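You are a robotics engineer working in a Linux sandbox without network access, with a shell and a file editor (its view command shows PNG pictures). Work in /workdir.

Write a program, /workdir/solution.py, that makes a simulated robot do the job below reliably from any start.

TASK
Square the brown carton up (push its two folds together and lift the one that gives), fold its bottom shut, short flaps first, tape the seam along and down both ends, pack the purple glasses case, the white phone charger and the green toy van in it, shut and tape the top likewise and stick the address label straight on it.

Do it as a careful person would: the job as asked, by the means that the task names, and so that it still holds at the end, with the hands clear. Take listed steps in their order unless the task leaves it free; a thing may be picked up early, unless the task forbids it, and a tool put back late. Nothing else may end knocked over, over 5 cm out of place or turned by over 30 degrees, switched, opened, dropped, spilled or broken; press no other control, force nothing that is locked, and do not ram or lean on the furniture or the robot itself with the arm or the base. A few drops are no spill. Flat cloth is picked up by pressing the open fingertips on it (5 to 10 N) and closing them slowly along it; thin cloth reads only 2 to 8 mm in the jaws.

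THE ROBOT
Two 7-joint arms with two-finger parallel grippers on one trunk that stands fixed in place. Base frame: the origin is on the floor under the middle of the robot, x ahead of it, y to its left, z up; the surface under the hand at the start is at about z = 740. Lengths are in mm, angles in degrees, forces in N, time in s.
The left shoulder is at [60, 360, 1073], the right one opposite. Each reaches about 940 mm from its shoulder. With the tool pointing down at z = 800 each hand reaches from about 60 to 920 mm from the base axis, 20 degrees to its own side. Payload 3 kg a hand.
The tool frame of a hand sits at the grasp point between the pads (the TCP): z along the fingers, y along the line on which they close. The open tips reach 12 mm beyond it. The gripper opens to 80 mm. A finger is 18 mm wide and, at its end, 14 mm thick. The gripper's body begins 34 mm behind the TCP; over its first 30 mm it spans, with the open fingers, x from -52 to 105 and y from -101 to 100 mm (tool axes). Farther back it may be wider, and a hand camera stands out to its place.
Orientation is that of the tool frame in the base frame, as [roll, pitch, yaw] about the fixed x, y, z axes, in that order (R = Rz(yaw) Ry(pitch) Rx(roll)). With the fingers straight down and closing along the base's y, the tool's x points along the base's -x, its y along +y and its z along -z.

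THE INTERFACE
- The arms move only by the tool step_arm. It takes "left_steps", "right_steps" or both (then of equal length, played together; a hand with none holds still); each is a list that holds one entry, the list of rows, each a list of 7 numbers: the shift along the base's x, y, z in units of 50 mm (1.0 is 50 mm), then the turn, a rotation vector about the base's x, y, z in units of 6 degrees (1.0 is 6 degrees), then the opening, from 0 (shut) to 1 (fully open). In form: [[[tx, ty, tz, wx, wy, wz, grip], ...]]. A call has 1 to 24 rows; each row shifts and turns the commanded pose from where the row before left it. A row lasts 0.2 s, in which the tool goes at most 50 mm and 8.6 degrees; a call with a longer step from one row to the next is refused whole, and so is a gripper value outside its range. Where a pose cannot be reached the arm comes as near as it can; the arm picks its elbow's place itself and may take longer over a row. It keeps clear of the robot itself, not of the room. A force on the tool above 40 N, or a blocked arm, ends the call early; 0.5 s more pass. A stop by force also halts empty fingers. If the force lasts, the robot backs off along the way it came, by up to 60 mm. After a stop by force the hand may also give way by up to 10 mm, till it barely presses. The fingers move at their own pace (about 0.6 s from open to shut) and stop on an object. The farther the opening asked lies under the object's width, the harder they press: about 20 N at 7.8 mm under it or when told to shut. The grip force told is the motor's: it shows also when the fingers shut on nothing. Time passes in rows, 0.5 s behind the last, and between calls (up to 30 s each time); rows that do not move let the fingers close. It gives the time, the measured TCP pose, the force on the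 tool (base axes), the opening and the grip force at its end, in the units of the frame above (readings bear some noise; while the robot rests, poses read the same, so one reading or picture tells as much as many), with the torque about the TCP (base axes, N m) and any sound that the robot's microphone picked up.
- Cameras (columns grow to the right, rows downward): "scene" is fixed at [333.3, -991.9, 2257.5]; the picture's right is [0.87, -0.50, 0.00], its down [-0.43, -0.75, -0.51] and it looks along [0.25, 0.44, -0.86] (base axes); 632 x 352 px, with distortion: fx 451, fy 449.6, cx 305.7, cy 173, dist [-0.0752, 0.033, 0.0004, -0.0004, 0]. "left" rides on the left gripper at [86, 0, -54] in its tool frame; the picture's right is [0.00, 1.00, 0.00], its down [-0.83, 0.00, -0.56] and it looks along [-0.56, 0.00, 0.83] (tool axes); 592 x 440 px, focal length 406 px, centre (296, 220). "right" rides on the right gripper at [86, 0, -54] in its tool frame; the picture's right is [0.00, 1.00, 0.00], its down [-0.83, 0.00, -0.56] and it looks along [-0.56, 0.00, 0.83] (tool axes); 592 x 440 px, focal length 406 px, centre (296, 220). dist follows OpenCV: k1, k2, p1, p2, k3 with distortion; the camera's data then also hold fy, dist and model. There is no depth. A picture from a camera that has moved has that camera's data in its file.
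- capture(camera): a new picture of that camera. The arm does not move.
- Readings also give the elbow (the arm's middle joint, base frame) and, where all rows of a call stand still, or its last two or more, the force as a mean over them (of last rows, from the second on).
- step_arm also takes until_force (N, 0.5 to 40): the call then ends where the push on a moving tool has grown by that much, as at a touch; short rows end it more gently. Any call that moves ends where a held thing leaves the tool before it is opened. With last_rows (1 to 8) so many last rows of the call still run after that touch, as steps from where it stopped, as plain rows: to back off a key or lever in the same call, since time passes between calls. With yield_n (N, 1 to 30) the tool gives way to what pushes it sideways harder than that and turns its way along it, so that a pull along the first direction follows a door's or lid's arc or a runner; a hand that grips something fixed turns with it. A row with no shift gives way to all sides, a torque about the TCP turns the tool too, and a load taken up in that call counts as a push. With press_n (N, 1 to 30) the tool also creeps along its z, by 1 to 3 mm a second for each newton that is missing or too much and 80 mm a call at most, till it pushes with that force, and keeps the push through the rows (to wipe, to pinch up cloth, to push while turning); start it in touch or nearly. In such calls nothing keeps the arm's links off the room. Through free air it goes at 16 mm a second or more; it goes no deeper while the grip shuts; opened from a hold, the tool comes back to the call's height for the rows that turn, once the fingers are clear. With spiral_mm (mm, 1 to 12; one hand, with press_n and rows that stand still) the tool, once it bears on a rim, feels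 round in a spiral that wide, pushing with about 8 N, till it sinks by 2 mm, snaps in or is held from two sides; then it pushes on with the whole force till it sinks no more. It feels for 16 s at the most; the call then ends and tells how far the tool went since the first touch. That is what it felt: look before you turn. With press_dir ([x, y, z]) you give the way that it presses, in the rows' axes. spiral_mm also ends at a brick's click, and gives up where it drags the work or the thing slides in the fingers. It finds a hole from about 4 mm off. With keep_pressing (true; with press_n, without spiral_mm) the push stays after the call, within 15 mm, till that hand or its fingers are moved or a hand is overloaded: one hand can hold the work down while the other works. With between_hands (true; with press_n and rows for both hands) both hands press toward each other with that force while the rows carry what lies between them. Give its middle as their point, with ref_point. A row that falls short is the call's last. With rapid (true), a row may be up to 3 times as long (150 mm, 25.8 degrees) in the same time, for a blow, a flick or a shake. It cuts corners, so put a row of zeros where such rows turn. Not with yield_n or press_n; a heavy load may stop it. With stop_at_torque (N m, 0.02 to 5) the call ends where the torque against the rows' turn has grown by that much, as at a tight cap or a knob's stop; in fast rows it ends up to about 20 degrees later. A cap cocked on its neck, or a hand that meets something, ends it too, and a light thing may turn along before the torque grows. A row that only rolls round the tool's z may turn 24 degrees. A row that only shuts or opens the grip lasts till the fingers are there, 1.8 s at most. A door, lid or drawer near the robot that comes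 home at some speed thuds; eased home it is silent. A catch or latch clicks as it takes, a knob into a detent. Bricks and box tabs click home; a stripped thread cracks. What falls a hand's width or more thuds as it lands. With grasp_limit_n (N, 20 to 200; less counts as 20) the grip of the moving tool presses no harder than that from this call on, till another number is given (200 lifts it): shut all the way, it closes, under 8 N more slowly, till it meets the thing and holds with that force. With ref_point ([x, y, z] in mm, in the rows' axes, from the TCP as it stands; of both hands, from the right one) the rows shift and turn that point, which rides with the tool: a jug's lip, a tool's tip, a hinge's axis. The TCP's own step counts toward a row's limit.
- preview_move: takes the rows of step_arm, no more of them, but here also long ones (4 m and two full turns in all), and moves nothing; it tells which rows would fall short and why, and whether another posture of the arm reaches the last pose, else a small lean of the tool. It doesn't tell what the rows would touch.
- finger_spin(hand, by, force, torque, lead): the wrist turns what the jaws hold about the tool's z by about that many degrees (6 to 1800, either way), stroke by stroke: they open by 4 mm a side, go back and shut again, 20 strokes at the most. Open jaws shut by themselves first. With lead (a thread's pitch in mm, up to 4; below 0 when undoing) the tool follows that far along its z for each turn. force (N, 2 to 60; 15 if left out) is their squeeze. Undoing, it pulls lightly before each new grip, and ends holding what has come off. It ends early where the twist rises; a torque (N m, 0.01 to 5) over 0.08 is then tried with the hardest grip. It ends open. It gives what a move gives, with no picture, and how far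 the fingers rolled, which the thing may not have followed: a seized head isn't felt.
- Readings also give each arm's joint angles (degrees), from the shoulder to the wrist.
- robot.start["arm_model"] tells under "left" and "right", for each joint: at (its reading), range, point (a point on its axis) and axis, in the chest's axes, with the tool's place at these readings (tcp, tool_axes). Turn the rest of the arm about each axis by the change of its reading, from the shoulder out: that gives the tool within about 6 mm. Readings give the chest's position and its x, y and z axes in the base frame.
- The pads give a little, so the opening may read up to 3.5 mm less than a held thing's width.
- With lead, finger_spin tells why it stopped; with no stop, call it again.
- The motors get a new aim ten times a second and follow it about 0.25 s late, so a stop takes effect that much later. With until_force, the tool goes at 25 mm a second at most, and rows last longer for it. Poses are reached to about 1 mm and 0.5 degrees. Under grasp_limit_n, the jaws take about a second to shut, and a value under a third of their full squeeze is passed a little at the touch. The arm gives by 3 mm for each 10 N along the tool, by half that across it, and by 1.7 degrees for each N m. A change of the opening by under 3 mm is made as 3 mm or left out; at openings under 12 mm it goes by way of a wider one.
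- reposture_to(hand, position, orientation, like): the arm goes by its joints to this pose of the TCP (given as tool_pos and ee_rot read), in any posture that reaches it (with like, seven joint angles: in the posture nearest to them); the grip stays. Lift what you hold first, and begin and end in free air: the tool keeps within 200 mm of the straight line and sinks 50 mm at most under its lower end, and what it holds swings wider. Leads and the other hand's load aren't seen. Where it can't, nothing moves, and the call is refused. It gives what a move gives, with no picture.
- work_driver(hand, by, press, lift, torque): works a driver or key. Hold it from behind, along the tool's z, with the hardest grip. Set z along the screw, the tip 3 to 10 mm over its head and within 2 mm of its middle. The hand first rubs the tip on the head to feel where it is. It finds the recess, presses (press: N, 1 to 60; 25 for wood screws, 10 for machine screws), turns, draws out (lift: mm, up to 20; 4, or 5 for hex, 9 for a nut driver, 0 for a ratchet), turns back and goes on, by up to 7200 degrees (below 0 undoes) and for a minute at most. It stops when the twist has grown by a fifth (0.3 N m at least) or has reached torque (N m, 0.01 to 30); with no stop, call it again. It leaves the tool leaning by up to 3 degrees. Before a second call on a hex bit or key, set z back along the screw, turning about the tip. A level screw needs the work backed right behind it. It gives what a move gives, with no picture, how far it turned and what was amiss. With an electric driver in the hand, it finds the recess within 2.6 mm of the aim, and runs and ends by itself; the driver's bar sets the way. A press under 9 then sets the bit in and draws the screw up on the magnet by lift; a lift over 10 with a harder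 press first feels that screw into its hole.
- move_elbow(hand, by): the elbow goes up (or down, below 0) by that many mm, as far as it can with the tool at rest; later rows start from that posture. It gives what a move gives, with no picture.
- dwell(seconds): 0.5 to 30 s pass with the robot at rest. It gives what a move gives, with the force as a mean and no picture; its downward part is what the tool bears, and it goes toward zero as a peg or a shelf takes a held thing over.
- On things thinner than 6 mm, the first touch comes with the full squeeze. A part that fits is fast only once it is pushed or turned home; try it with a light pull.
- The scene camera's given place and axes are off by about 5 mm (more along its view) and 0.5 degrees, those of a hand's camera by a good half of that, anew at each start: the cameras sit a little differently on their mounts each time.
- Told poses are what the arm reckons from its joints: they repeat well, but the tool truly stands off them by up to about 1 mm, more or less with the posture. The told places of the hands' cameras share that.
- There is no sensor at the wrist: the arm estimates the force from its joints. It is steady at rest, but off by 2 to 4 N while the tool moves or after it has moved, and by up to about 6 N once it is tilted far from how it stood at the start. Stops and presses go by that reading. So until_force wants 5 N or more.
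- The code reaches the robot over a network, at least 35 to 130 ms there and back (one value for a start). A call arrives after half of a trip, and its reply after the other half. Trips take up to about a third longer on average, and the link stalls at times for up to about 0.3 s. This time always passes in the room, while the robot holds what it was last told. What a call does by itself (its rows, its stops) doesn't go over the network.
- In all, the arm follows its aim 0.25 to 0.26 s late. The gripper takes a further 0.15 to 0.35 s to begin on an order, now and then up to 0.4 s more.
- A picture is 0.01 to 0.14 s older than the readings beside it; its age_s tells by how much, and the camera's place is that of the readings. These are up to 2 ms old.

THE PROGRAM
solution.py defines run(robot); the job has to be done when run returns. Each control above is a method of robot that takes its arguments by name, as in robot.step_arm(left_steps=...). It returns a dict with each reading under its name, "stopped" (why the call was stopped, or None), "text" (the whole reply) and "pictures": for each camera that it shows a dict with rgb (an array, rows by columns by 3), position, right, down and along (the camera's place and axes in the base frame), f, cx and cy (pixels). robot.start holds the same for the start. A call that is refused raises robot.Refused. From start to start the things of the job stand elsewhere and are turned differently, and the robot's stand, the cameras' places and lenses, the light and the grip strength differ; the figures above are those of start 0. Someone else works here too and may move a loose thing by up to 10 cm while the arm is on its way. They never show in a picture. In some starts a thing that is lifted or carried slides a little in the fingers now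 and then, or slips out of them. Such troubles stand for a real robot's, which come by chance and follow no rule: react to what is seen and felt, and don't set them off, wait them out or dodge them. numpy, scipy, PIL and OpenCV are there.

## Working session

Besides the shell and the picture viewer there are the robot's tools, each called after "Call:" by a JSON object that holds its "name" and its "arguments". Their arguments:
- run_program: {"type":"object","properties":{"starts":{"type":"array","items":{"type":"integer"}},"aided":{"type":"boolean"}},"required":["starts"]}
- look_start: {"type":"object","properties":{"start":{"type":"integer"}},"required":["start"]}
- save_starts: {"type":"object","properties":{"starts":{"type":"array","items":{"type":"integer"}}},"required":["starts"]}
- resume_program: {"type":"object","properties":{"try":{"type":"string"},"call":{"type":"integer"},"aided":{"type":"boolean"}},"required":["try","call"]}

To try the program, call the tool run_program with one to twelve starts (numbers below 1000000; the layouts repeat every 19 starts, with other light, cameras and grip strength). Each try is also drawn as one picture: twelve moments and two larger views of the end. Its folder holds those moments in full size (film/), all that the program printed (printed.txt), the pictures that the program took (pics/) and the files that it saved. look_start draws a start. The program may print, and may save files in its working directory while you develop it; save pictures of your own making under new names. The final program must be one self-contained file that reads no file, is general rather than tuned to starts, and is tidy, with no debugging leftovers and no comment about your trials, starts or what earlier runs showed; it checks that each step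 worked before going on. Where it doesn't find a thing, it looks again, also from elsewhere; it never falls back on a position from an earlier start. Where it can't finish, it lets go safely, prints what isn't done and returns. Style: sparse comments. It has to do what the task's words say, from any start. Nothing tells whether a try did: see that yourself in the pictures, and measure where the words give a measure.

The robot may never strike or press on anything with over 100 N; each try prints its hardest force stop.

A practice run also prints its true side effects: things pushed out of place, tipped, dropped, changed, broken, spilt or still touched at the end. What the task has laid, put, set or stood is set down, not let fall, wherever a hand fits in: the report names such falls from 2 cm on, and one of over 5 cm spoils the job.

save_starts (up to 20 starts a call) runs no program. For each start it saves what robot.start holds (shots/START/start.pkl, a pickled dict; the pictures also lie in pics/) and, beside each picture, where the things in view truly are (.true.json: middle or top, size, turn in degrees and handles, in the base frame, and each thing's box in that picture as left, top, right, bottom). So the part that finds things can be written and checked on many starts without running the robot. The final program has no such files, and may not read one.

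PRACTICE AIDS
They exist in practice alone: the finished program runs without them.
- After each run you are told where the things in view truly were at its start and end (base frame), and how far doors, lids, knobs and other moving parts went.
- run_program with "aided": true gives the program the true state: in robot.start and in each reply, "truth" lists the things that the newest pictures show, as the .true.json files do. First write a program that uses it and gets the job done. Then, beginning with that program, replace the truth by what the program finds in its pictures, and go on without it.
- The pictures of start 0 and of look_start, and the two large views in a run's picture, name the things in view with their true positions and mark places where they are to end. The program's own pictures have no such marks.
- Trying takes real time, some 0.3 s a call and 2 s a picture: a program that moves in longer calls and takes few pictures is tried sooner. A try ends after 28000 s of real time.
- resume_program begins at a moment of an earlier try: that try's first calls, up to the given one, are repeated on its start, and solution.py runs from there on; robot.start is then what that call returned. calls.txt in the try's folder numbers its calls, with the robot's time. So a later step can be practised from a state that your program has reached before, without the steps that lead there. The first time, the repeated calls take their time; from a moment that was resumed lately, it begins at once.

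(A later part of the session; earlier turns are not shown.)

```bash
cd /workdir && cat src/p3_plan.py src/dbg.py src/mk.py
```

```text
# ---------------------------------------------------------------- room for the hands

def grid(spacing, *spans):
    return block(*(np.linspace(a, b, int(np.ceil(abs(b - a) / spacing)) + 1) for a, b in spans))


FINGER = np.vstack([grid(10, (-9, 9), (0, 14), (-8, 12)), grid(13, (-10, 10), (0, 25), (-34, -22))])
BODY = np.vstack([grid(20, (-20, 20), (-102, 102), (-100, -34)), grid(18, (-52, -28), (-17, 17), (-78, -42)),
                  grid(16, (76, 108), (-16, 16), (-77, -45)), grid(30, (-44, 44), (-44, 44), (-198, -108))])


def hand_points(p, R, gap):
    finger = FINGER + gap / 2 * Y
    return np.vstack([finger, finger * (1, -1, 1), BODY]) @ R.T + p


def placed(points, pose):
    return points @ rot(Z, pose[2]).T + at(pose, TABLE)


# Rounded blocks in a thing's own frame: x, y, length, width, bottom, top, corner radius.
BULK = {'tape gun': [(0, 0, 110, 110, 0, 58, 55), (-121, -27, 132, 22, 0, 44, 5), (-60, -14, 50, 52, 0, 12, 0),
                     (68, -40, 105, 68, 0, 55, 12)],
        'label': [(26, 0, 120, 118, 0, 75, 4), (-38, 0, 38, 76, 71, 77, 0)],
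        'flat carton': [(0, 0, 414, 272, 0, 13, 0)],
        'open carton': [(0, 0, 256, 320, 0, 190, 0)],
        'glasses case': [(0, 0, 152, 54, 0, 36, 14)],
        'charger': [(0, 0, 54, 46, 0, 28, 6), (0, 0, 84, 16, 8, 20, 0)],
        'toy van': [(0, 0, 88, 39, 0, 38, 2)]}


def clearance(points, things):
    """The least distance of the points from things given as {name: pose}."""
    least = 99.0
    for name, pose in things.items():
        local = (points - at(pose, TABLE)) @ rot(Z, pose[2])
        for x, y, length, width, bottom, top, r in BULK[name]:
            d = np.abs(local - (x, y, (top + bottom) / 2)) - (length / 2 - r, width / 2 - r, (top - bottom) / 2)
            side = np.hypot(*np.maximum(d[:, :2], 0).T) + np.minimum(d[:, :2].max(1), 0) - r
            apart = np.hypot(np.maximum(side, 0), np.maximum(d[:, 2], 0)) + np.minimum(np.maximum(side, d[:, 2]), 0)
            least = min(least, apart.min())
    return least


class Item:
    """A thing to pack: its size, the height of the grip and the grip's offsets from its middle, the packing one first."""
    LEAN = 23

    def __init__(self, shape, length, width, height, grip, offsets):
        self.shape, self.name = shape, shape.name
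        self.width, self.grip, self.offsets = width, grip, offsets
        self.gap = width + 22
        self.top = grid(20, (-length / 2, length / 2), (-width / 2, width / 2), (height, height))

    def grasp(self, pose, lean, offset):
        d = level(pose[2])
        return at(pose, TABLE + self.grip) + offset * d, down(d, lean)

    def hover(self, pose, lean):
        p, R = self.grasp(pose, lean, 0)
        return p + R @ vec(30, 0, -130), R

    def room(self, pose, lean, offset, others):
        p, R = self.grasp(pose, lean, offset)
        limits = (reach_left('left', p, R), reach_left('left', *self.hover(pose, lean)),
                  172 - abs(azimuth('left', R) - MID_AZIMUTH['left']))
        points = np.vstack([hand_points(p, R, self.gap), placed(self.top, pose)])
        return min(*limits, clearance(np.vstack([points - k * R[:, 2] for k in (0, 25, 55)]), others))

    def best_grasp(self, pose, others, packing, facing=180):
        """The room round the best grasp, and the pose as that grasp faces it, its lean and its offset."""
        options = []
        for turn, lean, offset in itertools.product((0, 180), (self.LEAN,) if packing else (self.LEAN, 10, 0, -12, -22),
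                                                    self.offsets[:1] if packing else self.offsets):
            q = vec(pose[0], pose[1], pose[2] + turn)
            room = self.room(q, lean, offset, others)
            effort = (abs(azimuth('left', down(level(q[2]))) - facing) + 3 * abs(lean - self.LEAN)
                      + 5 * abs(offset - self.offsets[0]))
            options.append((min(room, 13) - effort / 100, room, q, lean, offset))
        return max(options, key=lambda o: o[0])[1:]

    def best_spot(self, pose, lean, offset, others, table, least_y):
        """A free place to the left of least_y from which it can be taken for packing."""
        spots = []
        for x, y, turn in itertools.product(range(560, 870, 15), np.arange(least_y + 25, 460, 15), range(90, 271, 45)):
            q = vec(x, y, turn)
            top = placed(self.top, q)
            room = min(top[:, 1].min() - least_y + 4, min(inside(table, c) for c in top[[0, len(top) // 2, -1]]) - 30)
            if room > 0:
                apart = clearance(top, others)
                effort = np.hypot(x - pose[0], y - pose[1]) + abs(turn - azimuth('left', down(level(pose[2])))) / 2
                spots.append((min(room, apart - 20, 10) + min(apart, 70) / 10 - effort / 60, q))
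        spots.sort(key=lambda s: -s[0])

        def merit(spot):
            room = min(self.room(spot[1], lean, offset, others), self.best_grasp(spot[1], others, True)[0])
            return spot[0] + 2 * min(room, 10)

        if not spots:
            raise Trouble(f'there is no room to put the {self.name} aside')
        return max(spots[:80], key=merit)[1]


ITEMS = (Item(CHARGER, 84, 46, 28, 25, (0, -8, 8)), Item(VAN, 88, 38, 38, 32, (0, -12, 12)),
         Item(CASE, 152, 53, 36, 29, (7, -10, 28, -28, 45, -45)))


def folds(pose, shear=None):
    """The left and right folds of the lying carton, as they stand or with the right one lifted, and its long axis."""
    u = level(pose[2])
    left = at(pose, TABLE + BOARD) - (LONG + SHORT * cos(pose[3])) / 2 * u
    shear = pose[3] if shear is None else shear
    return left, left + (LONG + SHORT * cos(shear)) * u + SHORT * sin(shear) * Z, u


def on_folds(pose, shear=None, squeeze=0, lean=8):
    """Both hands' poses with their fingertips' edges against the folds."""
    left, right, u = folds(pose, shear)
    corner, Rl, Rr = vec(-9, 0, 12), down(-u, -lean), down(u, -8)
    return (left + squeeze * u + max(0, lean - 8) * .05 * Z - Rl @ corner, Rl, 60), (right - squeeze * u - Rr @ corner, Rr, 60)


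def askew(pose):
    return abs(pose[2] + 90) > 6


def room_at_folds(pose, others):
    """The room for the hands to turn the flat carton square to the table or, once it is, to open it."""
    room = []
    for turn in np.linspace(pose[2], -90, 3) if askew(pose) else pose[2:3]:
        q = vec(*pose[:2], turn, pose[3])
        hands = [*on_folds(q, squeeze=-10), on_folds(q, lean=8 if askew(pose) else 21)[0]]
        room += [reach_left(h, p + rise * Z, R) for h, (p, R, _) in zip(HANDS, hands) for rise in (0, 150)]
        room += [clearance(np.vstack([hand_points(*h) for h in hands]), others),
                 clearance(placed(grid(25, (-207, 207), (-136, 136), (8, 8)), q), others) - 3]
    return min(room)


def place_to_open(pose, others, near_edge):
    """The place that the flat carton is best slid to; its own, if that will do."""
    def room(q):
        return min(room_at_folds(q, others), q[0] - near_edge - 65, 16 if askew(q) else min(q[0] - 635, 16))

    if room(pose) > 6:
        return pose
    return max((pose + (x, y, 0, 0) for x in range(-120, 61, 10) for y in range(-40, 101, 10)),
               key=lambda q: room(q) - np.hypot(*(q - pose)[:2]) / 15)

# ==== DEV ONLY ====
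import pickle, json, sys, base64, traceback, builtins, time
np.set_printoptions(precision=1, suppress=True, linewidth=200)
JOINTS = False
DBG = {'calls': 0, 'truth': {}, 'pics': 0}
def log(*a):
    with open('log.txt', 'a') as f: builtins.print(*a, file=f)
class Spy:
    def __init__(s, r): s._r = r; s.start = r.start; s.Refused = r.Refused; s._t(r.start)
    def _t(s, o):
        t = o.get('truth') or []
        if isinstance(t, dict): t = t['things']
        if t: DBG['truth'] = {x['name']: x for x in t}
        DBG['last'] = o
    def __getattr__(s, n):
        def f(**k):
            DBG['calls'] += 1
            o = getattr(s._r, n)(**k); s._t(o)
            if n == 'capture':
                p = o['pictures'][k['camera']]; name = 'v%03d%s' % (DBG['calls'], k['camera'][0])
                cv2.imwrite(name + '.png', p['rgb'][..., ::-1])
                json.dump({**{a: np.asarray(v).tolist() for a, v in p.items() if a != 'rgb'}, 'truth': DBG['truth']}, open(name + '.json', 'w'))
            elif n in ('step_arm', 'reposture_to'):
                fr = sys._getframe(1)
                while isinstance(fr.f_locals.get('self'), Arms): fr = fr.f_back
                odd = [l for l in o['text'].split('\n') if l and not l.startswith(('left_', 'right_', 'right j', 'left j', 'chest', 'clock', 'stops so far'))]
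                hs = ' '.join('%s %s F%s g%.0f' % (h[0].upper(), ','.join('%.0f' % x for x in o[h + '_tool_pos']), ','.join('%.0f' % x for x in o[h + '_ft_force']), o[h + '_finger_gap']) + (' q' + ','.join('%.0f' % x for x in o[h + '_joint angles']) if JOINTS else '') for h in HANDS if h + '_steps' in k or k.get('hand') == h)
                log('%d t%.0f %s:%d' % (DBG['calls'], o['clock'], fr.f_code.co_name, fr.f_lineno - JOBLINE), hs, angles(), ' '.join(odd)[:150])
            return o
        return f
def angles():
    T = DBG['truth']; s = ' '.join(''.join(w[0] for w in n.split()[2:]) + '%.0f' % t['now'] for n, t in sorted(T.items()) if 'now' in t and (abs(t['now']) > 2.5 and ('flap' in n or 'left wall' in n) and not ('bottom' in n and abs(t['now'] - 90) < 2) and not ('wall' in n and abs(t['now'] - 89) < 2)))
    return '|' + s + ' ' + carton()
def carton():
    T = DBG['truth']
    for e in ('bottom', 'top'):
        for a, b in (('front', 'back'), ('left', 'right')):
            A_, B_ = T.get(f'brown carton {a} {e} flap'), T.get(f'brown carton {b} {e} flap')
            if A_ and B_:
                c = (vec(A_['pivot']) + vec(B_['pivot'])) / 2
                return '@%.0f,%.0f,%.0f %s%.0f' % (*c, e[0] + a[0], wrap(heading(A_['axis']), 180))
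    return ''
TRUE = {'glasses case': 'purple glasses case', 'charger': 'white phone charger', 'toy van': 'green toy van', 'label': 'address label', 'tape gun': 'red tape gun'}
_search = Shape.search
def search(self, views, table, near=None):
    t0 = time.process_time(); s, q = _search(self, views, table, near); t = DBG['truth'].get(TRUE.get(self.name))
    log('   see', self.name, '%.2f' % s, q, 'true', (t['centre'], t['yaw'], t.get('tilt')) if t else angles(), '%.1fs' % (time.process_time() - t0))
    return s, q
Shape.search = search
def run(robot):
    robot = Spy(robot); job = Job(robot); steps = job.steps(); first = 0
    if STATES:
        key = min(STATES, key=lambda k: np.abs(vec(k) - np.r_[robot.start['clock'], robot.start['left_tool_pos'], robot.start['right_tool_pos']]).sum())
        st = pickle.loads(base64.b64decode(STATES[key])); first = st.pop('next'); DBG['calls'] = st.pop('calls')
        job.arms.aim, job.arms.grip = st.pop('aim'), st.pop('grip')
        st.pop('holding', None)
        job.__dict__.update(st)
    names = [s.__name__ for _, s in steps]
    if isinstance(first, str): first = names.index(first)
    for i in range(first, len(steps)):
        log('==', names[i])
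        def step():
            try: return steps[i][1]()
            except Exception as why:
                log('FAILED', traceback.format_exc()[-700:] if not isinstance(why, Trouble) else why); builtins.print('FAILED', names[i], why)
                for c in ('scene', 'left', 'right'): robot.capture(camera=c)
                raise
        try:
            if job.attempt(step): return
        except Exception: return
        if SHOTS: robot.capture(camera='scene')
        st = {k: v for k, v in job.__dict__.items() if k not in ('robot', 'arms')}
        st.update(aim=job.arms.aim, grip=job.arms.grip, next=names[i + 1] if i + 1 < len(names) else len(names), calls=DBG['calls'])
        o = job.arms.now
        pickle.dump(((o['clock'], *o['left_tool_pos'], *o['right_tool_pos']), st), open(f'st_{names[i]}.pkl', 'wb'))
        log('== done', names[i], 'call', DBG['calls'], 'real', time.strftime('%H:%M:%S'), 'site', job.site, 'edge', job.near_edge)
        if names[i] == STOP: return
    builtins.print('ALL DONE', round(job.arms.now['clock']))
"""mk.py final | mk.py dev [stop=NAME] [from=RUNGLOB:STAGE] [shots] [letgo]"""
import sys,glob,pickle,base64,py_compile
P=['p1_base','p2_vision','p3_plan','p4_job']
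parts=[open(f'/workdir/src/{p}.py').read() for p in P]; s=''.join(parts)
if sys.argv[1]=='dev':
    o=dict((a.split('=')+[1])[:2] for a in sys.argv[2:]); ST={}
    if 'from' in o:
        g,n=o['from'].split(':')
        for f in sorted(glob.glob(f'/workdir/runs/{g}*/st_{n}.pkl')):
            k,st=pickle.load(open(f,'rb')); ST[k]=base64.b64encode(pickle.dumps(st)).decode(); print(f,'call',st['calls'])
        assert ST
    s+=f"\nSTATES={ST!r}\nSTOP={o.get('stop')!r}\nSHOTS={'shots' in o}\nLETGO={'letgo' in o}\nJOBLINE={sum(p.count(chr(10)) for p in parts[:3])}\n"+open('/workdir/src/dbg.py').read()
    if 'extra' in o: s+=open(o['extra']).read()
open('/workdir/solution.py','w').write(s); py_compile.compile('/workdir/solution.py',doraise=True)
```

```bash
cd /workdir && sed -n 1,420p src/p4_job.py
```

```text
# ---------------------------------------------------------------- the job

# The tape gun: where it is held and where its roller is, from the hub of its roll; x toward its nose.
GUN_GRIP, GUN_ROLLER, GUN_HANDLE = vec(-74, -27, 29), vec(107.5, -61, 29), 22
WHITE_THINGS = (LABEL, VAN, CHARGER)
LOOKOUTS = ({'left': (536, 110, 1176), 'right': (536, -430, 1176)}, {'left': (600, -40, 1100), 'right': (600, -600, 1100)},
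            {'left': (600, 270, 1100), 'right': (600, -250, 1100)})


def on_flap(hinge, out, angle, camera, r=66, gap=None, lean=0):
    """Fingers astride a flap that stands up from its hinge, bent outward by the angle."""
    d = Z * cos(angle) + out * sin(angle)
    return hinge + r * d, frame(-d * cos(lean) - camera * sin(lean), camera), gap


def on_short_flaps(middle, shear, turn=0, bends=(0, 0), lift=0, r=66, gap=None):
    """Both hands astride the short bottom flaps of the standing carton."""
    G = rot(Z, turn - max(0, shear - 90) / 2)
    out, along = G @ level(shear), G @ level(shear + 90)
    return [on_flap(at(middle, HIGH_RIM + lift) + s * (LONG / 2 * G @ Y + BOARD / 2 * out - 28 * along),
                    s * out, bend, s * along, r, gap) for s, bend in zip((1, -1), bends)]


class Job:
    def __init__(self, robot):
        self.robot, self.arms = robot, Arms(robot)
        self.calibration, self.pose = {}, {}
        self.table = self.near_edge = self.site = self.seam = None
        self.busy, self.loads, self.carriers = set(), {}, ()

    # ------------------------------------------------------------ looking

    def view(self, h):
        picture = self.robot.capture(camera=h)['pictures'][h]
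        if h not in self.calibration:
            self.calibration[h] = calibrate(picture)
        return View(picture, self.calibration[h])

    def look_from(self, poses, over=None):
        self.arms.go(**{h: self.arms.path(h, p, R, 80, over) + [(None, None, 80, 2)] for h, (p, R, *_) in poses.items()})
        return [self.view(h) for h in poses]

    def find(self, shape, views, among=()):
        parts = [part for other in among if other is not shape and other.name in self.pose
                 for part in other.parts(self.pose[other.name])]
        views = [v.without(parts) for v in views] if parts else views
        score, pose = shape.search(views, self.table, self.pose.get(shape.name))
        if score > .68:
            self.pose[shape.name] = pose
        return score > .68

    def hunt(self, shape):
        for places in LOOKOUTS:
            if self.find(shape, self.look_from({h: (p, DOWN) for h, p in places.items() if h not in self.busy}, 1100)):
                return
        raise Trouble(f'the {shape.name} is not to be seen')

    def close_in(self, shape, hover, over=None):
        """Looks at a thing from the poses that hover gives for its pose, till it is where it was expected."""
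        for _ in range(5):
            before = self.pose[shape.name]
            if not self.find(shape, self.look_from(hover(before), over), WHITE_THINGS * (shape in WHITE_THINGS)):
                self.hunt(shape)
                continue
            change = self.pose[shape.name] - before
            if np.hypot(*change[:2]) < 20 and abs(wrap(change[2], 180)) < 15:
                return self.pose[shape.name]
        raise Trouble(f'the {shape.name} could not be located')

    def watch(self, shape, top, hands=HANDS, apart=150):
        """Looks at the carton from above its sides; gives its middle on the table and its axes."""
        def hover(pose):
            return {h: (at(pose, top + 240) + vec(-30, SIDE[h] * apart, 0), down(SIDE[h] * Y, 5)) for h in hands}

        pose = self.close_in(shape, hover, top + 60)
        return at(pose, 0), rot(Z, pose[2])

    def others(self, *skip, **carton):
        things = {name: pose for name, pose in self.pose.items() if name in BULK and name not in skip}
        return {**things, **{kind + ' carton': pose for kind, pose in carton.items()}}

    def survey(self):
        views = self.look_from({h: (p, DOWN) for h, p in LOOKOUTS[0].items()})
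        self.table = cv2.convexHull(np.float32(np.vstack([v.table() for v in views])))
        for shape in (LYING, GUN, LABEL, CASE, VAN, CHARGER):
            if not self.find(shape, views):
                self.hunt(shape)
        self.near_edge = next(x for x in range(400, 800) if inside(self.table, (x, -150)) > 0)
        label = self.pose['label']
        beside = min(label[1] - k * sin(label[2]) for k in (57, 200))
        self.site = vec(max(640, self.near_edge + 88), np.clip(beside - 160, -205, -130), 0)
        # At a distant site the tape gun reaches the far end only if the seam is turned toward its arm.
        self.seam = max(-18, .3 * (640 - self.site[0]))

    # ------------------------------------------------------------ carrying things

    def lower(self, h, p, margin=10):
        self.arms.move(h, (p + margin * Z,), step=25)
        return self.arms.move(h, (p - 8 * Z,), step=5, until_force=6)

    def holds(self, h, width):
        return abs(self.arms.gap(h) - width + 1) < 5

    def take(self, h, p, R, width, gap, lift):
        """Feels its way down to a grasp and lifts the thing; False, with the hand drawn back, where it isn't there."""
        a = self.arms
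        if not a.move(h, (p,), until_force=12):
            a.shut(h)
        if self.holds(h, width):
            self.loads[h] = p, R, width, gap, lift
            self.busy.add(h)
            a.move(h, (p - lift * R[:, 2],), step=18)
            if self.holds(h, width):
                return True
        self.release(h, gap, max(0, (a.p(h) - p) @ R[:, 2] + lift) + 20)
        return False

    def put(self, h, p=None, R=None, over=None):
        """Sets the hand's load down at this grasp pose, or where it came from."""
        *source, _, gap, lift = self.loads[h]
        p, R = source if p is None else (p, R)
        self.arms.travel(h, p - lift * R[:, 2], R, over=over)
        self.lower(h, p)
        self.release(h, gap, lift)

    def release(self, h, gap, by):
        self.arms.back_off(h, by, gap)
        self.loads.pop(h, None)
        self.busy.discard(h)

    def pick(self, item, others, packing, over):
        """Takes an item in the left hand and gives its pose, the lean and the offset; None where there is no room."""
        a = self.arms

        def plan(pose):
            return item.best_grasp(pose, others, packing, azimuth('left', a.R('left')))

        for _ in range(4):
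            pose = self.close_in(item.shape, lambda q: {'left': item.hover(*plan(q)[1:3])}, over)
            room, pose, lean, offset = plan(pose)
            if room < (3 if packing else -2):
                return None
            p, R = item.grasp(pose, lean, offset)
            a.travel('left', p - 60 * R[:, 2], R, item.gap)
            if self.take('left', p, R, item.width, item.gap, 55):
                return pose, lean, offset
        raise Trouble(f'the {item.name} could not be picked up')

    def park(self, item, others, least_y, over):
        grasp = self.pick(item, others, False, over)
        if grasp:
            spot = item.best_spot(*grasp, {**others, 'open carton': at(self.site, self.seam)}, self.table, least_y)
            self.put('left', *item.grasp(spot, *grasp[1:]), over)
            self.pose[item.name] = spot

    def clear_table(self):
        """Puts the things to pack out of the way of the work on the carton."""
        carton = self.pose['carton']
        fixed = self.others(*(item.name for item in ITEMS))
        taken = place_to_open(carton, fixed, self.near_edge)
        opened = place_to_open(vec(*taken[:2], -90, taken[3]), fixed, self.near_edge)
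        least_y = max(folds(taken)[0][1] + 145, folds(opened)[0][1] + 145, self.site[1] + 215)
        for _ in range(3):
            left = [item for item in ITEMS if placed(item.top, self.pose[item.name])[:, 1].min() < least_y - 5]
            if not left:
                return
            for item in sorted(left, key=lambda item: -self.pose[item.name][1]):
                self.park(item, self.others(item.name, flat=carton), least_y, TABLE + 130)
        raise Trouble('the table could not be cleared')

    # ------------------------------------------------------------ squaring the carton up

    def look_at_folds(self):
        return self.close_in(LYING, lambda q: {h: (at(p, TABLE + 190), R) for h, (p, R, _) in zip(HANDS, on_folds(q, squeeze=-10))},
                             TABLE + 150)

    def drag(self, goal):
        """Slides the flat carton under the right hand's fingertips."""
        a = self.arms

        def hover(q):
            return {'right': (at(q, TABLE + 330) - 110 * X, DOWN)}

        a.travel('left', vec(560, 200, 1050), down(Y), 80, TABLE + 190)
        pose = self.close_in(LYING, hover, TABLE + 150)
        a.travel('right', at(pose, TABLE + 45), down(level(pose[2] - 90)))
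        a.move('right', (at(pose, TABLE + 20),), step=6)
        a.move('right', (at(pose + (goal - pose) * 1.03, TABLE + 20),), step=8)
        a.move('right', (at(a.p('right'), TABLE + 150),), step=25)
        self.pose['carton'] = goal

    def open_carton(self):
        """Pushes the folds together and lifts the right one, so that the carton stays a little open."""
        a = self.arms
        for _ in range(8):
            goal = place_to_open(self.pose['carton'], self.others(), self.near_edge)
            if np.hypot(*(goal - self.pose['carton'])[:2]) > 5:
                self.drag(goal)
            pose = self.look_at_folds()
            if room_at_folds(pose, self.others()) < 2:
                continue
            pose[3] = pose[3] if pose[3] > 5 else 2
            a.both([[(p + 40 * Z, R, gap) for p, R, gap in on_folds(pose, squeeze=-10)]])
            if a.both([on_folds(pose, squeeze=-10)], until_force=13):
                continue
            if askew(pose):
                a.both([on_folds(pose, squeeze=4)], step=4)
                way = [on_folds(vec(*pose[:2], turn, pose[3]), squeeze=4) for turn in np.linspace(pose[2], -90, 6)[1:]]
                pose[2] = -90
                a.both(way + [on_folds(pose, squeeze=-10)], step=8, turn=3)
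                continue
            a.both([on_folds(pose, squeeze=15 if pose[3] < 6 else 6)], step=4)
            a.both([on_folds(pose, *s) for s in ((6, 15), (10, 13), (15, 9), (20, 7)) if s[0] > pose[3]], step=3)
            rise = (30, 5, 12), (40, 4, 15), (50, 3, 19), (60, 3, 21), (67, 3, 21)
            fall = (55, 2, 21), (40, 1, 20), (28, 0, 18), (21, -3, 14), (17, -8, 10), (17, -20, 8)
            a.both([on_folds(pose, *s) for s in rise + fall], step=9)
            self.pose['carton'] = pose + np.r_[at(level(pose[2]) * SHORT / 2 * (cos(18) - cos(pose[3])), 0), 18 - pose[3]]
            if self.look_at_folds()[3] > 13:
                return
        raise Trouble('the carton did not open')

    def stand_up(self):
        """Takes the upper bottom flap, stands the carton on its top flaps and brings it to the site."""
        a = self.arms
        pose = self.pose['carton']
        left, _, u = folds(pose)
        w = np.cross(Z, u)
        hinge = left + (SHORT * cos(pose[3]) + 110) * u + (SHORT * sin(pose[3]) + 2) * Z - 50 * w

        def pitched(angle):
            return frame(w * cos(angle) - Z * sin(angle), u)

        R = pitched(45)
        p = hinge - 54 * w + (4 + max(0, 18 - pose[3]) * 2) * Z
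        a.go(left=a.path('left', self.site + vec(-60, 400, 1150), down(Y, 5), 80, 1000),
             right=a.path('right', p - 50 * w + 80 * Z, R, 50, p[2] + 130) + [(p - 45 * w,)])
        a.move('right', (p,), step=10)
        a.move('right', (hinge - 72 * R[:, 2], R, 0, 5), (None, None, 0, 4), step=10)
        if not self.holds('right', 6.5):
            raise Trouble('the fingers missed the bottom flap')
        end, way, self.carriers = hinge + 15 * w - 30 * u, [], ('right',)
        for r in (20, 45, 60, 75, 90):
            R = pitched(max(r, 45))
            height = TABLE + 2 + 185 * sin(r) + 66 * cos(r) + (8 if r < 90 else 25)
            way.append((at(hinge + (end - hinge) * r / 90, height) - 70 * R[:, 2], R))
        a.move('right', *way, step=20, turn=5)
        middle = self.upright_site()
        grip = middle + SHORT / 2 * level(28 - 90) + vec(BOARD / 2, 10, HIGH_RIM + BOARD + 66)
        a.move('right', (grip + 28 * Z, down(-Y)), step=20, turn=4)
        a.move('right', (grip + 14 * Z,), step=20)
        a.move('right', (grip - 16 * Z,), step=5, until_force=6)
        self.carriers = ()
        if not self.holds('right', 6.5):
            raise Trouble('the carton slipped out of the fingers')
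        a.back_off('right', 150, 30)
        a.reposture('right', middle + vec(-30, -260, 1240), down(-Y, 5))
        self.pose['carton'] = np.r_[middle[:2], -90, 27]

    def erect(self):
        self.open_carton()
        self.stand_up()

    def upright_site(self):
        return vec(max(self.site[0], self.near_edge + 108), self.site[1], 0)

    def square(self):
        """Shears the standing carton past square by its short flaps, so that it stays square."""
        a = self.arms
        for _ in range(3):
            self.watch(STANDING, HIGH_RIM + FLAP, apart=210)
            pose = self.pose['carton']
            turn, shear = pose[2] + 90, pose[3]
            a.go(**{h: a.path(h, *w) for h, w in zip(HANDS, on_short_flaps(pose, shear, turn, r=135, gap=44))})
            a.both([on_short_flaps(pose, shear, turn)], step=25)
            a.shut(*HANDS)
            if all(self.holds(h, 5) for h in HANDS):
                break
            a.both([[(None, None, 44, 4)] * 2, on_short_flaps(pose, shear, turn, r=135)], step=25)
        else:
            raise Trouble('the fingers missed the short flaps')
        middle, start = self.upright_site(), at(pose, 0)
        way = [on_short_flaps(start + (middle - start) * k, shear + (90 - shear) * k, turn * (1 - k), (6, 6), 4)
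               for k in np.linspace(0, 1, 5)]
        way += [on_short_flaps(middle, s, 0, (6, 6), 4) for s in (105, 120, 135, 120, 105, 90.5)]
        way += [on_short_flaps(middle, 90.5, 0, bends) for bends in ((6, 6), (25, 20), (48, 35), (70, 45), (50, 22), (30, 0))]
        a.both(way, step=12, turn=5)
        if not all(self.holds(h, 5) for h in HANDS):
            raise Trouble('a short flap slipped out of the fingers')

    # ------------------------------------------------------------ folding

    def tuck(self, h, hinge, out, R, deepest):
        """Bends a short flap that stands between the fingers inward, past flat, so that it stays down."""
        def pushing(angle, r, lean=0):
            G = rot(np.cross(out, Z), lean)
            contact = hinge + r * (Z * cos(angle) - out * sin(angle)) + BOARD / 2 * (out * cos(angle) + Z * sin(angle))
            return contact + G @ (12 * Z - out * (20 if angle <= 90 else 14)), G @ R, 40 if angle <= 90 else 0

        past = [pushing(*s) for s in ((100, 41), (115, 41), (128, 42), (145, 42), (160, 42, 8), (171, 44, 15)) if s[0] <= deepest]
        self.arms.move(h, (*pushing(8, 54), 4), *(pushing(angle, 54) for angle in (20, 40, 60, 75, 90)), step=8)
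        self.arms.move(h, (*pushing(93, 41), 5), *past, step=6, turn=4)
        self.arms.move(h, *past[::-1], (hinge - 54 * out + 52 * Z,), (hinge - 20 * out + 130 * Z,), step=15)

    def fold_bottom_short_flaps(self):
        """Tucks each short flap while the other hand steadies the carton, then turns the seam to run along x."""
        a = self.arms
        middle = at(self.upright_site(), HIGH_RIM)
        hinge = middle + vec(-28, -HALF_LONG, 0)
        a.move('right', (hinge + vec(0, 8, 66), down(X), 16, 3))
        self.tuck('right', hinge, -Y, down(X), 171)
        near = middle + vec(-HALF_SHORT, 0, BOARD)
        a.move('right', *(on_flap(near - 95 * Y, -X, 0, -Y, r, 40, 25) for r in (130, 68)), (None, None, 0, 6), step=30)
        if not self.holds('right', 5):
            raise Trouble('the fingers missed the near flap')
        hinge = middle + vec(28, HALF_LONG, 0)
        a.move('left', *(on_short_flaps(middle, 90, 0, (bend, 0))[0] for bend in (15, 0)), step=12)
        a.move('left', (hinge + vec(0, -8, 66), DOWN, 16, 3))
        self.tuck('left', hinge, Y, DOWN, 171)
        a.move('left', (self.site + vec(-20, 260, 1060), down(Y), 40))
        a.move('right', (None, None, 36, 4), on_flap(near, -X, 0, -Y), (None, None, 0, 6), step=25)
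        way = []
        for k in np.linspace(0, 1, 7):
            G, c = rot(Z, k * (90 + self.seam)), middle + k * (at(self.site, HIGH_RIM) - middle)
            way.append(on_flap(c + G @ vec(-HALF_SHORT, 0, BOARD + (2 if k < 1 else 0)), -G @ X, 0, -G @ Y))
        a.move('right', *way, step=15, turn=5)
        if not self.holds('right', 5):
            raise Trouble('the near flap slipped out of the fingers')

    def fold_long_flaps(self, rim, starts, shift=0):
        """Folds the left flap while the right hand holds the carton at the site, then the right flap."""
        a, middle, G = self.arms, at(self.site, rim), rot(Z, self.seam)

        def pushing(h, angle, r, back=0):
            out = SIDE[h] * G @ Y
            R = down(out, -30)
            contact = (middle + BOARD * Z + HALF_SHORT * out + (shift if h == 'left' else 0) * G @ X
                       + r * (Z * cos(angle) - out * sin(angle)) + BOARD / 2 * (out * cos(angle) + Z * sin(angle)))
            return contact + back * out - R @ vec(-9 if angle < 60 else 9, 0, 12), R, 50

        arc = (-25, 76), (0, 72), (20, 66), (40, 60), (59, 56), (75, 40), (90, 40)
        for h, start in zip(HANDS, starts):
            if h == 'right':
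                a.back_off(h, 70, max(30, a.gap(h)))
            lead = []
            if start < -20:
                p, R, gap = pushing(h, start, FLAP)
                lead = [(p + 18 * R[:, 2] + k * SIDE[h] * G @ Y, R, gap) for k in (16, 0)]
            p, R, gap = lead[0] if lead else pushing(h, *arc[0])
            a.travel(h, at(p, middle[2] + 130) + 15 * SIDE[h] * G @ Y, R, gap)
            a.move(h, (p,), step=25)
            a.move(h, *lead[1:], *(pushing(h, *s) for s in arc), step=9)
            a.move(h, (a.p(h) - 3 * Z,))
        a.both([[pushing(h, *s) for h in HANDS] for s in ((75, 40), (59, 56), (40, 66), (30, 110))], step=15)
        self.pose['carton'] = np.r_[self.site[:2], self.seam, 47, 47]

    def fold_bottom(self):
        self.square()
        self.fold_bottom_short_flaps()
        self.fold_long_flaps(HIGH_RIM, (0, 0))

    def fold_top(self):
        """The left hand holds the carton by its long flap while the right bends the short flaps in and holds them down."""
        a = self.arms

        def holding(middle, G, angle, r=66, gap=None):
            return on_flap(at(middle, LOW_RIM + BOARD) + HALF_SHORT * G @ Y, G @ Y, angle, -G @ X, r, gap)

        for _ in range(3):
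            middle, G = self.watch(OPEN_BOX, LOW_RIM + FLAP)
            left, right, *short = self.pose['carton'][3:]
            a.travel('left', *holding(middle, G, -left, 125, 44), over=1040)
            if not a.move('left', holding(middle, G, -left), until_force=12):
                a.shut('left')
            if self.holds('left', 5):
                break
            a.back_off('left', 70, 44)
        else:
            raise Trouble('the fingers missed the long top flap')
        middle, G = at(self.site, LOW_RIM), rot(Z, self.seam)
        along, across, R = G @ X, G @ Y, down(-G @ Y)
        a.move('left', holding(middle, G, 60), step=8, turn=3)
        for out, angle in zip((along, -along), short):
            hinge = middle + HALF_LONG * out + 25 * across
            top = hinge - 70 * sin(angle) * out
            a.move('right', (top + 130 * Z, R, 50), (top + 66 * Z,), step=30)
            self.tuck('right', hinge, out, R, 128)
        p = middle - 62 * across + (BOARD / 2 + 13) * Z
        a.move('right', (p + 110 * Z, down(-across, 12), 80), (p + 50 * Z,), step=30)
        a.move('right', (p,), step=8)
        a.move('left', holding(middle, G, 48), step=8, turn=4)
        a.back_off('left', 50, 30)
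        self.fold_long_flaps(LOW_RIM, (-48, right), -70)

    # ------------------------------------------------------------ taping

    def take_gun(self):
        """Gives the hand's place, from the roller, and its orientation, both in the gun's axes."""
        def grasp(pose):
            p, back = placed(GUN_GRIP, pose), level(pose[2] + 180)
            R = down(back, 0 if reach_left('right', p, down(back)) > 4 else -10)
            return next((q for q in p + np.arange(0, 50, 3)[:, None] * back if reach_left('right', q, R) > 3), p), R

        def hover(pose):
            p, R = grasp(pose)
            return {'right': (p + R @ vec(10, 0, -170), R)}

        for _ in range(4):
            pose = self.close_in(GUN, hover, 1000)
            p, R = grasp(pose)
            self.arms.move('right', (p - 60 * R[:, 2], R, 50))
            if self.take('right', p, R, GUN_HANDLE + 1, 50, 130):
                G = rot(Z, -pose[2])
                return G @ (p - placed(GUN_ROLLER, pose)), G @ R
        raise Trouble('the tape gun could not be picked up')

    def tape(self, shape, rim):
        """Lays one strip up the far end, along the seam and down the near end, and cuts it off."""
        a = self.arms
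```

```bash
cd /workdir && sed -n 418,730p src/p4_job.py
```

```text
    def tape(self, shape, rim):
        """Lays one strip up the far end, along the seam and down the near end, and cuts it off."""
        a = self.arms
        top = rim + 1.5 * BOARD
        middle, G = self.watch(shape, top)
        middle, along, across = at(middle, top), G @ X, G @ Y
        if min(self.pose['carton'][3:5]) < 32:
            raise Trouble('the long flaps stand open')

        def gun(x, z, pitch, y=0):
            axes = G @ np.column_stack([(cos(pitch), 0, -sin(pitch)), (sin(pitch), 0, cos(pitch)), -Y])
            return middle + G @ vec(x, y, z) + axes @ hold[0], axes @ hold[1]

        span = middle - (80 - max(0, self.near_edge + 95 - middle[0])) * along
        a.go(left=a.path('left', span + 100 * Z, down(-along), 80), right=[(a.p('right') - 130 * Y,)])
        a.move('left', (span + 7 * Z,), step=10)
        self.busy.add('left')
        hold = self.take_gun()
        far, near = LONG / 2 + BOARD, -LONG / 2 - BOARD
        a.move('right', (at(middle, max(1000, top + 72)) + vec(80, -340, 0), gun(0, 0, 60)[1]),
               gun(far + 40, -20, 92, -140), gun(far + 30, -60, 95), turn=7)
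        # The roller rises while it presses: the tape snaps if it rolls back.
        for press in (1, -3, -7):
            a.heard = ''
            a.move('right', gun(far + 15, -61, 97), step=8)
            a.move('right', gun(far + press, -52, 97), gun(far + press, -32, 97), step=4)
            if a.heard.endswith('rip'):
                break
            a.move('right', gun(far + 20, -32, 97), step=8)
        else:
            raise Trouble('the tape did not take')
        a.move('right', gun(far + 2 + press, -4, 97), gun(far + 5, 7, 95), gun(far + 3, 14, 92), step=5)
        a.move('right', gun(far - 8, 15, 88), gun(far - 20, 12, 85), step=4, turn=3)
        a.move('right', gun(far - 55, 11, 82), step=6)
        R = down(across, -45)
        p = middle + 62 * across - R @ vec(9, 0, 12)
        a.move('left', (a.p('left') + 30 * Z,), (a.p('left') + 130 * across + 70 * Z,),
               (p + 30 * across + 60 * Z, R, 80), (p + 6 * Z,), step=25)
        a.move('left', (p - 5.5 * Z,), step=4)
        a.move('right', gun(far - 100, 10, 45), gun(0, 8, 32), step=8, turn=4)
        a.move('right', gun(near + 5, 8, 32), step=10)
        a.move('right', gun(near - 3, 9, 29), gun(near - 10, 8, 25), gun(near - 15, 4, 21), gun(near - 16, -3, 17),
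               gun(near - 14, -7, 17), step=4, turn=3)
        a.move('right', gun(near - 7, -9, 17), gun(near - 7, -42, 17), step=6)
        a.heard = ''
        for pitch in (35, 48, 53, 58, 62):
            a.move('right', gun(near + 5 - max(12, 27 * cos(112 - pitch)), -42, pitch), step=6, turn=3)
            if 'snap' in a.heard:
                break
        else:
            raise Trouble('the tape was not cut')
        a.move('right', gun(near - 50, -45, pitch), step=6)
        a.move('right', gun(near - 60, 40, 45), gun(near - 40, 60, 30, -260))
        self.put('right')
        self.release('left', 80, 70)
        self.pose['carton'] = np.r_[self.pose['carton'][:3], 88, 88]
        self.check_tails(middle, G)
        self.watch(shape, top)
        if min(self.pose['carton'][3:5]) < 72:
            raise Trouble('the tape does not hold the flaps shut')

    def check_tails(self, middle, G):
        """Looks at both end walls for the tape, which is redder than the card beside it."""
        ends = {'left': -G @ X, 'right': G @ X}
        views = self.look_from({h: (middle + 150 * out + 60 * SIDE[h] * Y + 90 * Z, down(out)) for h, out in ends.items()},
                               middle[2] + 90)
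        for view, out in zip(views, ends.values()):
            wall = middle + (LONG / 2 + BOARD) * out
            tape, card = (view.redness(wall + block((0,), ys, (-14, -20, -26, -32)) @ G.T) for ys in ((-8, 0, 8), (-62, -50, 50, 62)))
            log('   tail', '%.2f %.2f' % (tape, card))

    def tape_bottom(self):
        self.tape(BOTTOM_UP, HIGH_RIM)

    def tape_top(self):
        self.tape(SHUT_BOX, LOW_RIM)

    # ------------------------------------------------------------ packing

    def turn_over(self):
        """Takes the carton between both hands by its long walls and rolls it onto its taped bottom."""
        a = self.arms
        middle, G = self.watch(BOTTOM_UP, HIGH_RIM + BOARD)
        shy_of_label = np.clip(self.site[0] + 175 - self.pose['label'][0], 0, 25)
        start, end = at(middle, TABLE + 112), at(self.site, TABLE + 76) - shy_of_label * X

        def hug(centre, G, roll, squeeze=7):
            lean = np.interp(roll, (0, 70, 110, 180), (12, 0, 0, -13))
            camera, corner, poses = G @ rot(Y, roll) @ -Z, -9 if lean > 0 else 9, []
            for s in (1, -1):
                out = s * G @ Y
                R = frame(camera * sin(lean) - out * cos(lean), camera)
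                contact = centre + (HALF_SHORT + BOARD / 2 - squeeze) * out + corner * camera
                poses.append((contact - R @ vec(corner, 0, 12), R, 80))
            return poses

        a.both([[(p + 230 * Z, down(SIDE[h] * Y, -25)) for h, (p, _, _) in zip(HANDS, hug(start, G, 0, -70))],
                hug(start + 70 * Z, G, 0, -45), hug(start + 40 * Z, G, 0, -12), hug(start, G, 0, -12)])
        free = a.force('left') - a.force('right')
        a.both([hug(start, G, 0)], step=5)
        high, self.carriers = at(middle, TABLE + 205), HANDS
        a.both([hug(high, G, 0)], step=15)
        if (a.force('left') - a.force('right') - free)[1] < 12:
            raise Trouble('the carton is not held between the hands')
        way = []
        for roll in range(10, 181, 10):
            k = roll / 180
            way.append(hug(high + at(end - start, 0) * k, rot(Z, self.pose['carton'][2] * (1 - k) + self.seam * k), roll))
        a.both(way, step=20, turn=6)
        G = rot(Z, self.seam)
        a.both([hug(end + 12 * Z, G, 180)], step=20)
        a.both([hug(end - 2 * Z, G, 180), hug(end - Z, G, 180, -10)], step=4)
        self.carriers = ()
        a.both([hug(end + 30 * Z, G, 180, -70), hug(end + 200 * Z, G, 180, -110)])
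        a.both([[(at(end, 1120) + vec(-30, s * 260, 0), down(-s * Y)) for s in (1, -1)]])
        self.pose['carton'] = np.r_[end[:2], self.seam, 0, 0, 0, 0]

    def spread_top(self):
        """Bends both long top flaps outward to make room for the hand."""
        a = self.arms
        for _ in range(3):
            middle, G = self.watch(OPEN_BOX, LOW_RIM + FLAP)
            angles = self.pose['carton'][3:5]
            if max(angles) < -35:
                return

            def pushing(angle, r, lift=0):
                poses = []
                for s, k in zip((1, -1), np.broadcast_to(angle, 2)):
                    out = s * G @ Y
                    R = down(out, -12)
                    contact = (at(middle, LOW_RIM + BOARD + lift) + HALF_SHORT * out + r * (Z * cos(k) + out * sin(k))
                               + BOARD / 2 * (Z * sin(k) - out * cos(k)))
                    poses.append((contact - R @ vec(9, 0, 12), R, 0))
                return poses

            first = np.minimum(-angles - 12, 20)
            a.both([pushing(first, 66, 80), pushing(first, 66)], step=25)
            a.both([pushing(k, 62) for k in (25, 45, 65, 82, 97, 75, 50, 35)] + [pushing(35, 62, 70)], step=12)
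            self.pose['carton'][3:5] = -48
        raise Trouble('the top flaps do not stay open')

    def pack(self, item, end):
        """Sets an item down in the carton's middle, or beside it and pushes it on toward that end."""
        a = self.arms
        over = LOW_RIM + FLAP + 60
        for _ in range(3):
            others = self.others(item.name, open=self.pose['carton'])
            if self.pick(item, others, True, over):
                break
            self.park(item, others, self.site[1] + 200, over)
        else:
            raise Trouble(f'there is no room to take the {item.name}')
        a.move('left', (at(a.p('left'), over),))
        middle, G = self.watch(OPEN_BOX, LOW_RIM + FLAP, ('right',), 280)
        R = down(-G @ Y, item.LEAN)

        def within(x, z):
            """The hand is nearly as long as the carton, so it has to tilt to reach off the middle."""
            tilt = np.interp(x, (-23, -18, 0, 14, 18), (14, 6, 0, 0, -5))
            return middle + G @ vec(x, -7, TABLE + z), rot(G @ Y, tilt) @ R

        a.travel('left', *within(0, over - TABLE))
        x = (-23, 0, 18)[end + 1]
        p, tilted = within(x, 0)
        tilt = angle_between(tilted, R)
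        height = BOARD + item.grip * cos(tilt) + item.width / 2 * sin(tilt)
        a.move('left', within(0, height + 40), step=20)
        a.move('left', within(x, height + 18), step=8, turn=4)
        self.lower('left', p + height * Z)
        self.release('left', item.gap - (0 if end else 10), 22)
        del self.pose[item.name]
        for _ in range(2):
            if end:
                x = 14 if end < 0 else -18
                a.move('left', within(0, 75), (*within(x, 75), 0, 5), step=20, turn=4)
                a.move('left', within(x, 37), step=10, until_force=10)
                a.move('left', (None, None, 80, 6), within(12 * end, 35), (*within(0, 45), 60), step=6)
            a.move('left', (*within(0, 95), 80), within(0, over + 30 - TABLE), step=30)
            view = self.view('left')
            score, pose = max((item.shape.fit([view], np.r_[within(x, 0)[0][:2], heading(G @ X) + turn])
                               for x in (30 * end, 85 * end) for turn in (-90, 90)), key=lambda fit: fit[0])
            if score < .45:
                raise Trouble(f'the {item.name} is not seen in the carton')
            if (at(pose, 0) - middle) @ G @ X * end >= 62 * abs(end):
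                return
        raise Trouble(f'the {item.name} is in the way in the carton')

    def pack_charger(self):
        self.pack(ITEMS[0], -1)

    def pack_van(self):
        self.pack(ITEMS[1], 1)

    def pack_case(self):
        self.pack(ITEMS[2], 0)

    # ------------------------------------------------------------ labelling

    def label_pinch(self, pose, z):
        """The pose that holds the label's near third bent up, the rest lying at this pose and height."""
        d = level(pose[2])
        R = frame(d * cos(50) - Z * sin(50), np.cross(Z, d))
        return at(pose, z) - 19 * d - 35 * R[:, 2], R

    def peel_label(self):
        a = self.arms

        def hover(pose):
            d = level(pose[2])
            return {'left': (at(pose, TABLE + 215) - 110 * d, down(-d))}

        pose = self.close_in(LABEL, hover, TABLE + 215)
        d = level(pose[2])
        p, R = self.label_pinch(pose, TABLE + 75.5)
        astride = at(pose, TABLE + 74) - 41 * d - 12 * R[:, 2]
        a.move('left', (astride - 25 * d + 110 * Z, R, 28), (astride - 25 * d + 45 * Z,))
        if a.move('left', (astride - 25 * d,), (astride,), until_force=12):
            raise Trouble('something is in the way to the label')
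        a.move('left', (p, R, 0, 6), (None, None, 0, 4))
        a.move('left', (p - 10 * d + 40 * Z,), step=6)
        a.move('left', (p - 50 * d + 150 * Z,), step=12)
        self.view('left')
        self.busy.add('left')

    def stick_label(self):
        a = self.arms
        top = LOW_RIM + 1.5 * BOARD
        middle, G = self.watch(SHUT_BOX, top, ('right',), 200)
        along, across = G @ X, G @ Y
        centre = at(middle, top) - 13 * along - 43 * across
        p, R = self.label_pinch(np.r_[centre[:2], self.pose['carton'][2]], top + 1)
        press = down(along, -18)

        def pressing(x, y, z):
            return centre + G @ vec(x, y, z) - press @ vec(9, 0, 12), press

        a.go(left=[(p + 12 * along + 110 * Z, R)], right=a.path('right', *pressing(90, -160, 170), 80))
        a.move('left', (p + 14 * along + 62 * Z,), step=15)
        a.move('left', (p + 10 * along + 25 * Z,), (p,), step=5)
        a.move('right', pressing(90, -68, 110), pressing(70, -68, 50), pressing(46, -68, 8), step=30)
        a.move('right', pressing(46, -68, -5), step=4)
        a.move('left', (None, None, 14, 4), (p - 8 * along - 8 * Z,), (p - 60 * along - 8 * Z,), step=4)
        a.move('left', (p - 90 * along + 60 * Z,), (p + vec(-90, 260, 120),))
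        self.busy.discard('left')
        a.move('right', pressing(46, -68, 25), step=15)
        for x in (42, 4, -22, -44):
            a.move('right', (*pressing(x, 0, 25), 30), pressing(x, 0, 6), step=20)
            a.move('right', pressing(x, 0, -5), (None, None, None, 2), pressing(x, 0, 6), pressing(x, 0, 25), step=5)
        self.pose['label'] = np.r_[centre[:2], self.pose['carton'][2]]
        self.watch(STUCK_LABEL, top)
        if abs(wrap(self.pose['label'][2] - self.pose['carton'][2], 180)) > 6:
            raise Trouble('the label is askew')

    # ------------------------------------------------------------ the whole

    def steps(self):
        return (('find the things', self.survey), ('make room', self.clear_table), ('open the carton', self.erect),
                ('square it and fold its bottom shut', self.fold_bottom), ('tape the bottom', self.tape_bottom),
                ('turn the carton over', self.turn_over), ('spread its top flaps', self.spread_top),
                ('pack the charger', self.pack_charger), ('pack the van', self.pack_van), ('pack the case', self.pack_case),
                ('fold the top shut', self.fold_top), ('tape the top', self.tape_top),
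                ('peel the label off', self.peel_label), ('stick the label on', self.stick_label))

    def let_go(self):
        """Sets down what the hands hold, but for the label, and lifts them clear."""
        a = self.arms
        with suppress(Trouble):
            if self.carriers:
                a.go(**{h: [(a.p(h) - 150 * Z,)] for h in self.carriers}, until_force=7)
        self.carriers = ()
        for h in HANDS[::-1]:
            with suppress(Trouble):
                if h in self.loads and self.holds(h, self.loads[h][2]):
                    clear = at(a.p(h), max(a.p(h)[2], 1000) + 60)
                    a.move(h, (clear,), (clear + SIDE[h] * max(0, 260 - SIDE[h] * (clear - self.site)[1]) * Y,), step=25)
                    self.put(h, over=TABLE + 230)
            with suppress(Trouble):
                if h == 'left' and h in self.busy and a.gap(h) < 2:
                    a.back_off(h, 60)
                else:
                    self.release(h, min(80, a.gap(h) + 25), 60)
            with suppress(Trouble):
                a.move(h, (at(a.p(h), max(a.p(h)[2], 1080)),), step=30)

    def attempt(self, step):
        """Gives a step three tries; where all fail, tells what went wrong."""
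        for _ in range(3):
            try:
                return step()
            except Trouble as why:
                trouble = why
                self.let_go()
        return trouble


def run(robot):
    job = Job(robot)
    steps = job.steps()
    for i, (_, step) in enumerate(steps):
        trouble = job.attempt(step)
        if trouble:
            print(f'Stopped: {trouble}. Not done:', ', '.join(name for name, _ in steps[i:]))
            return
    print('The carton is packed, taped and labelled.')
```

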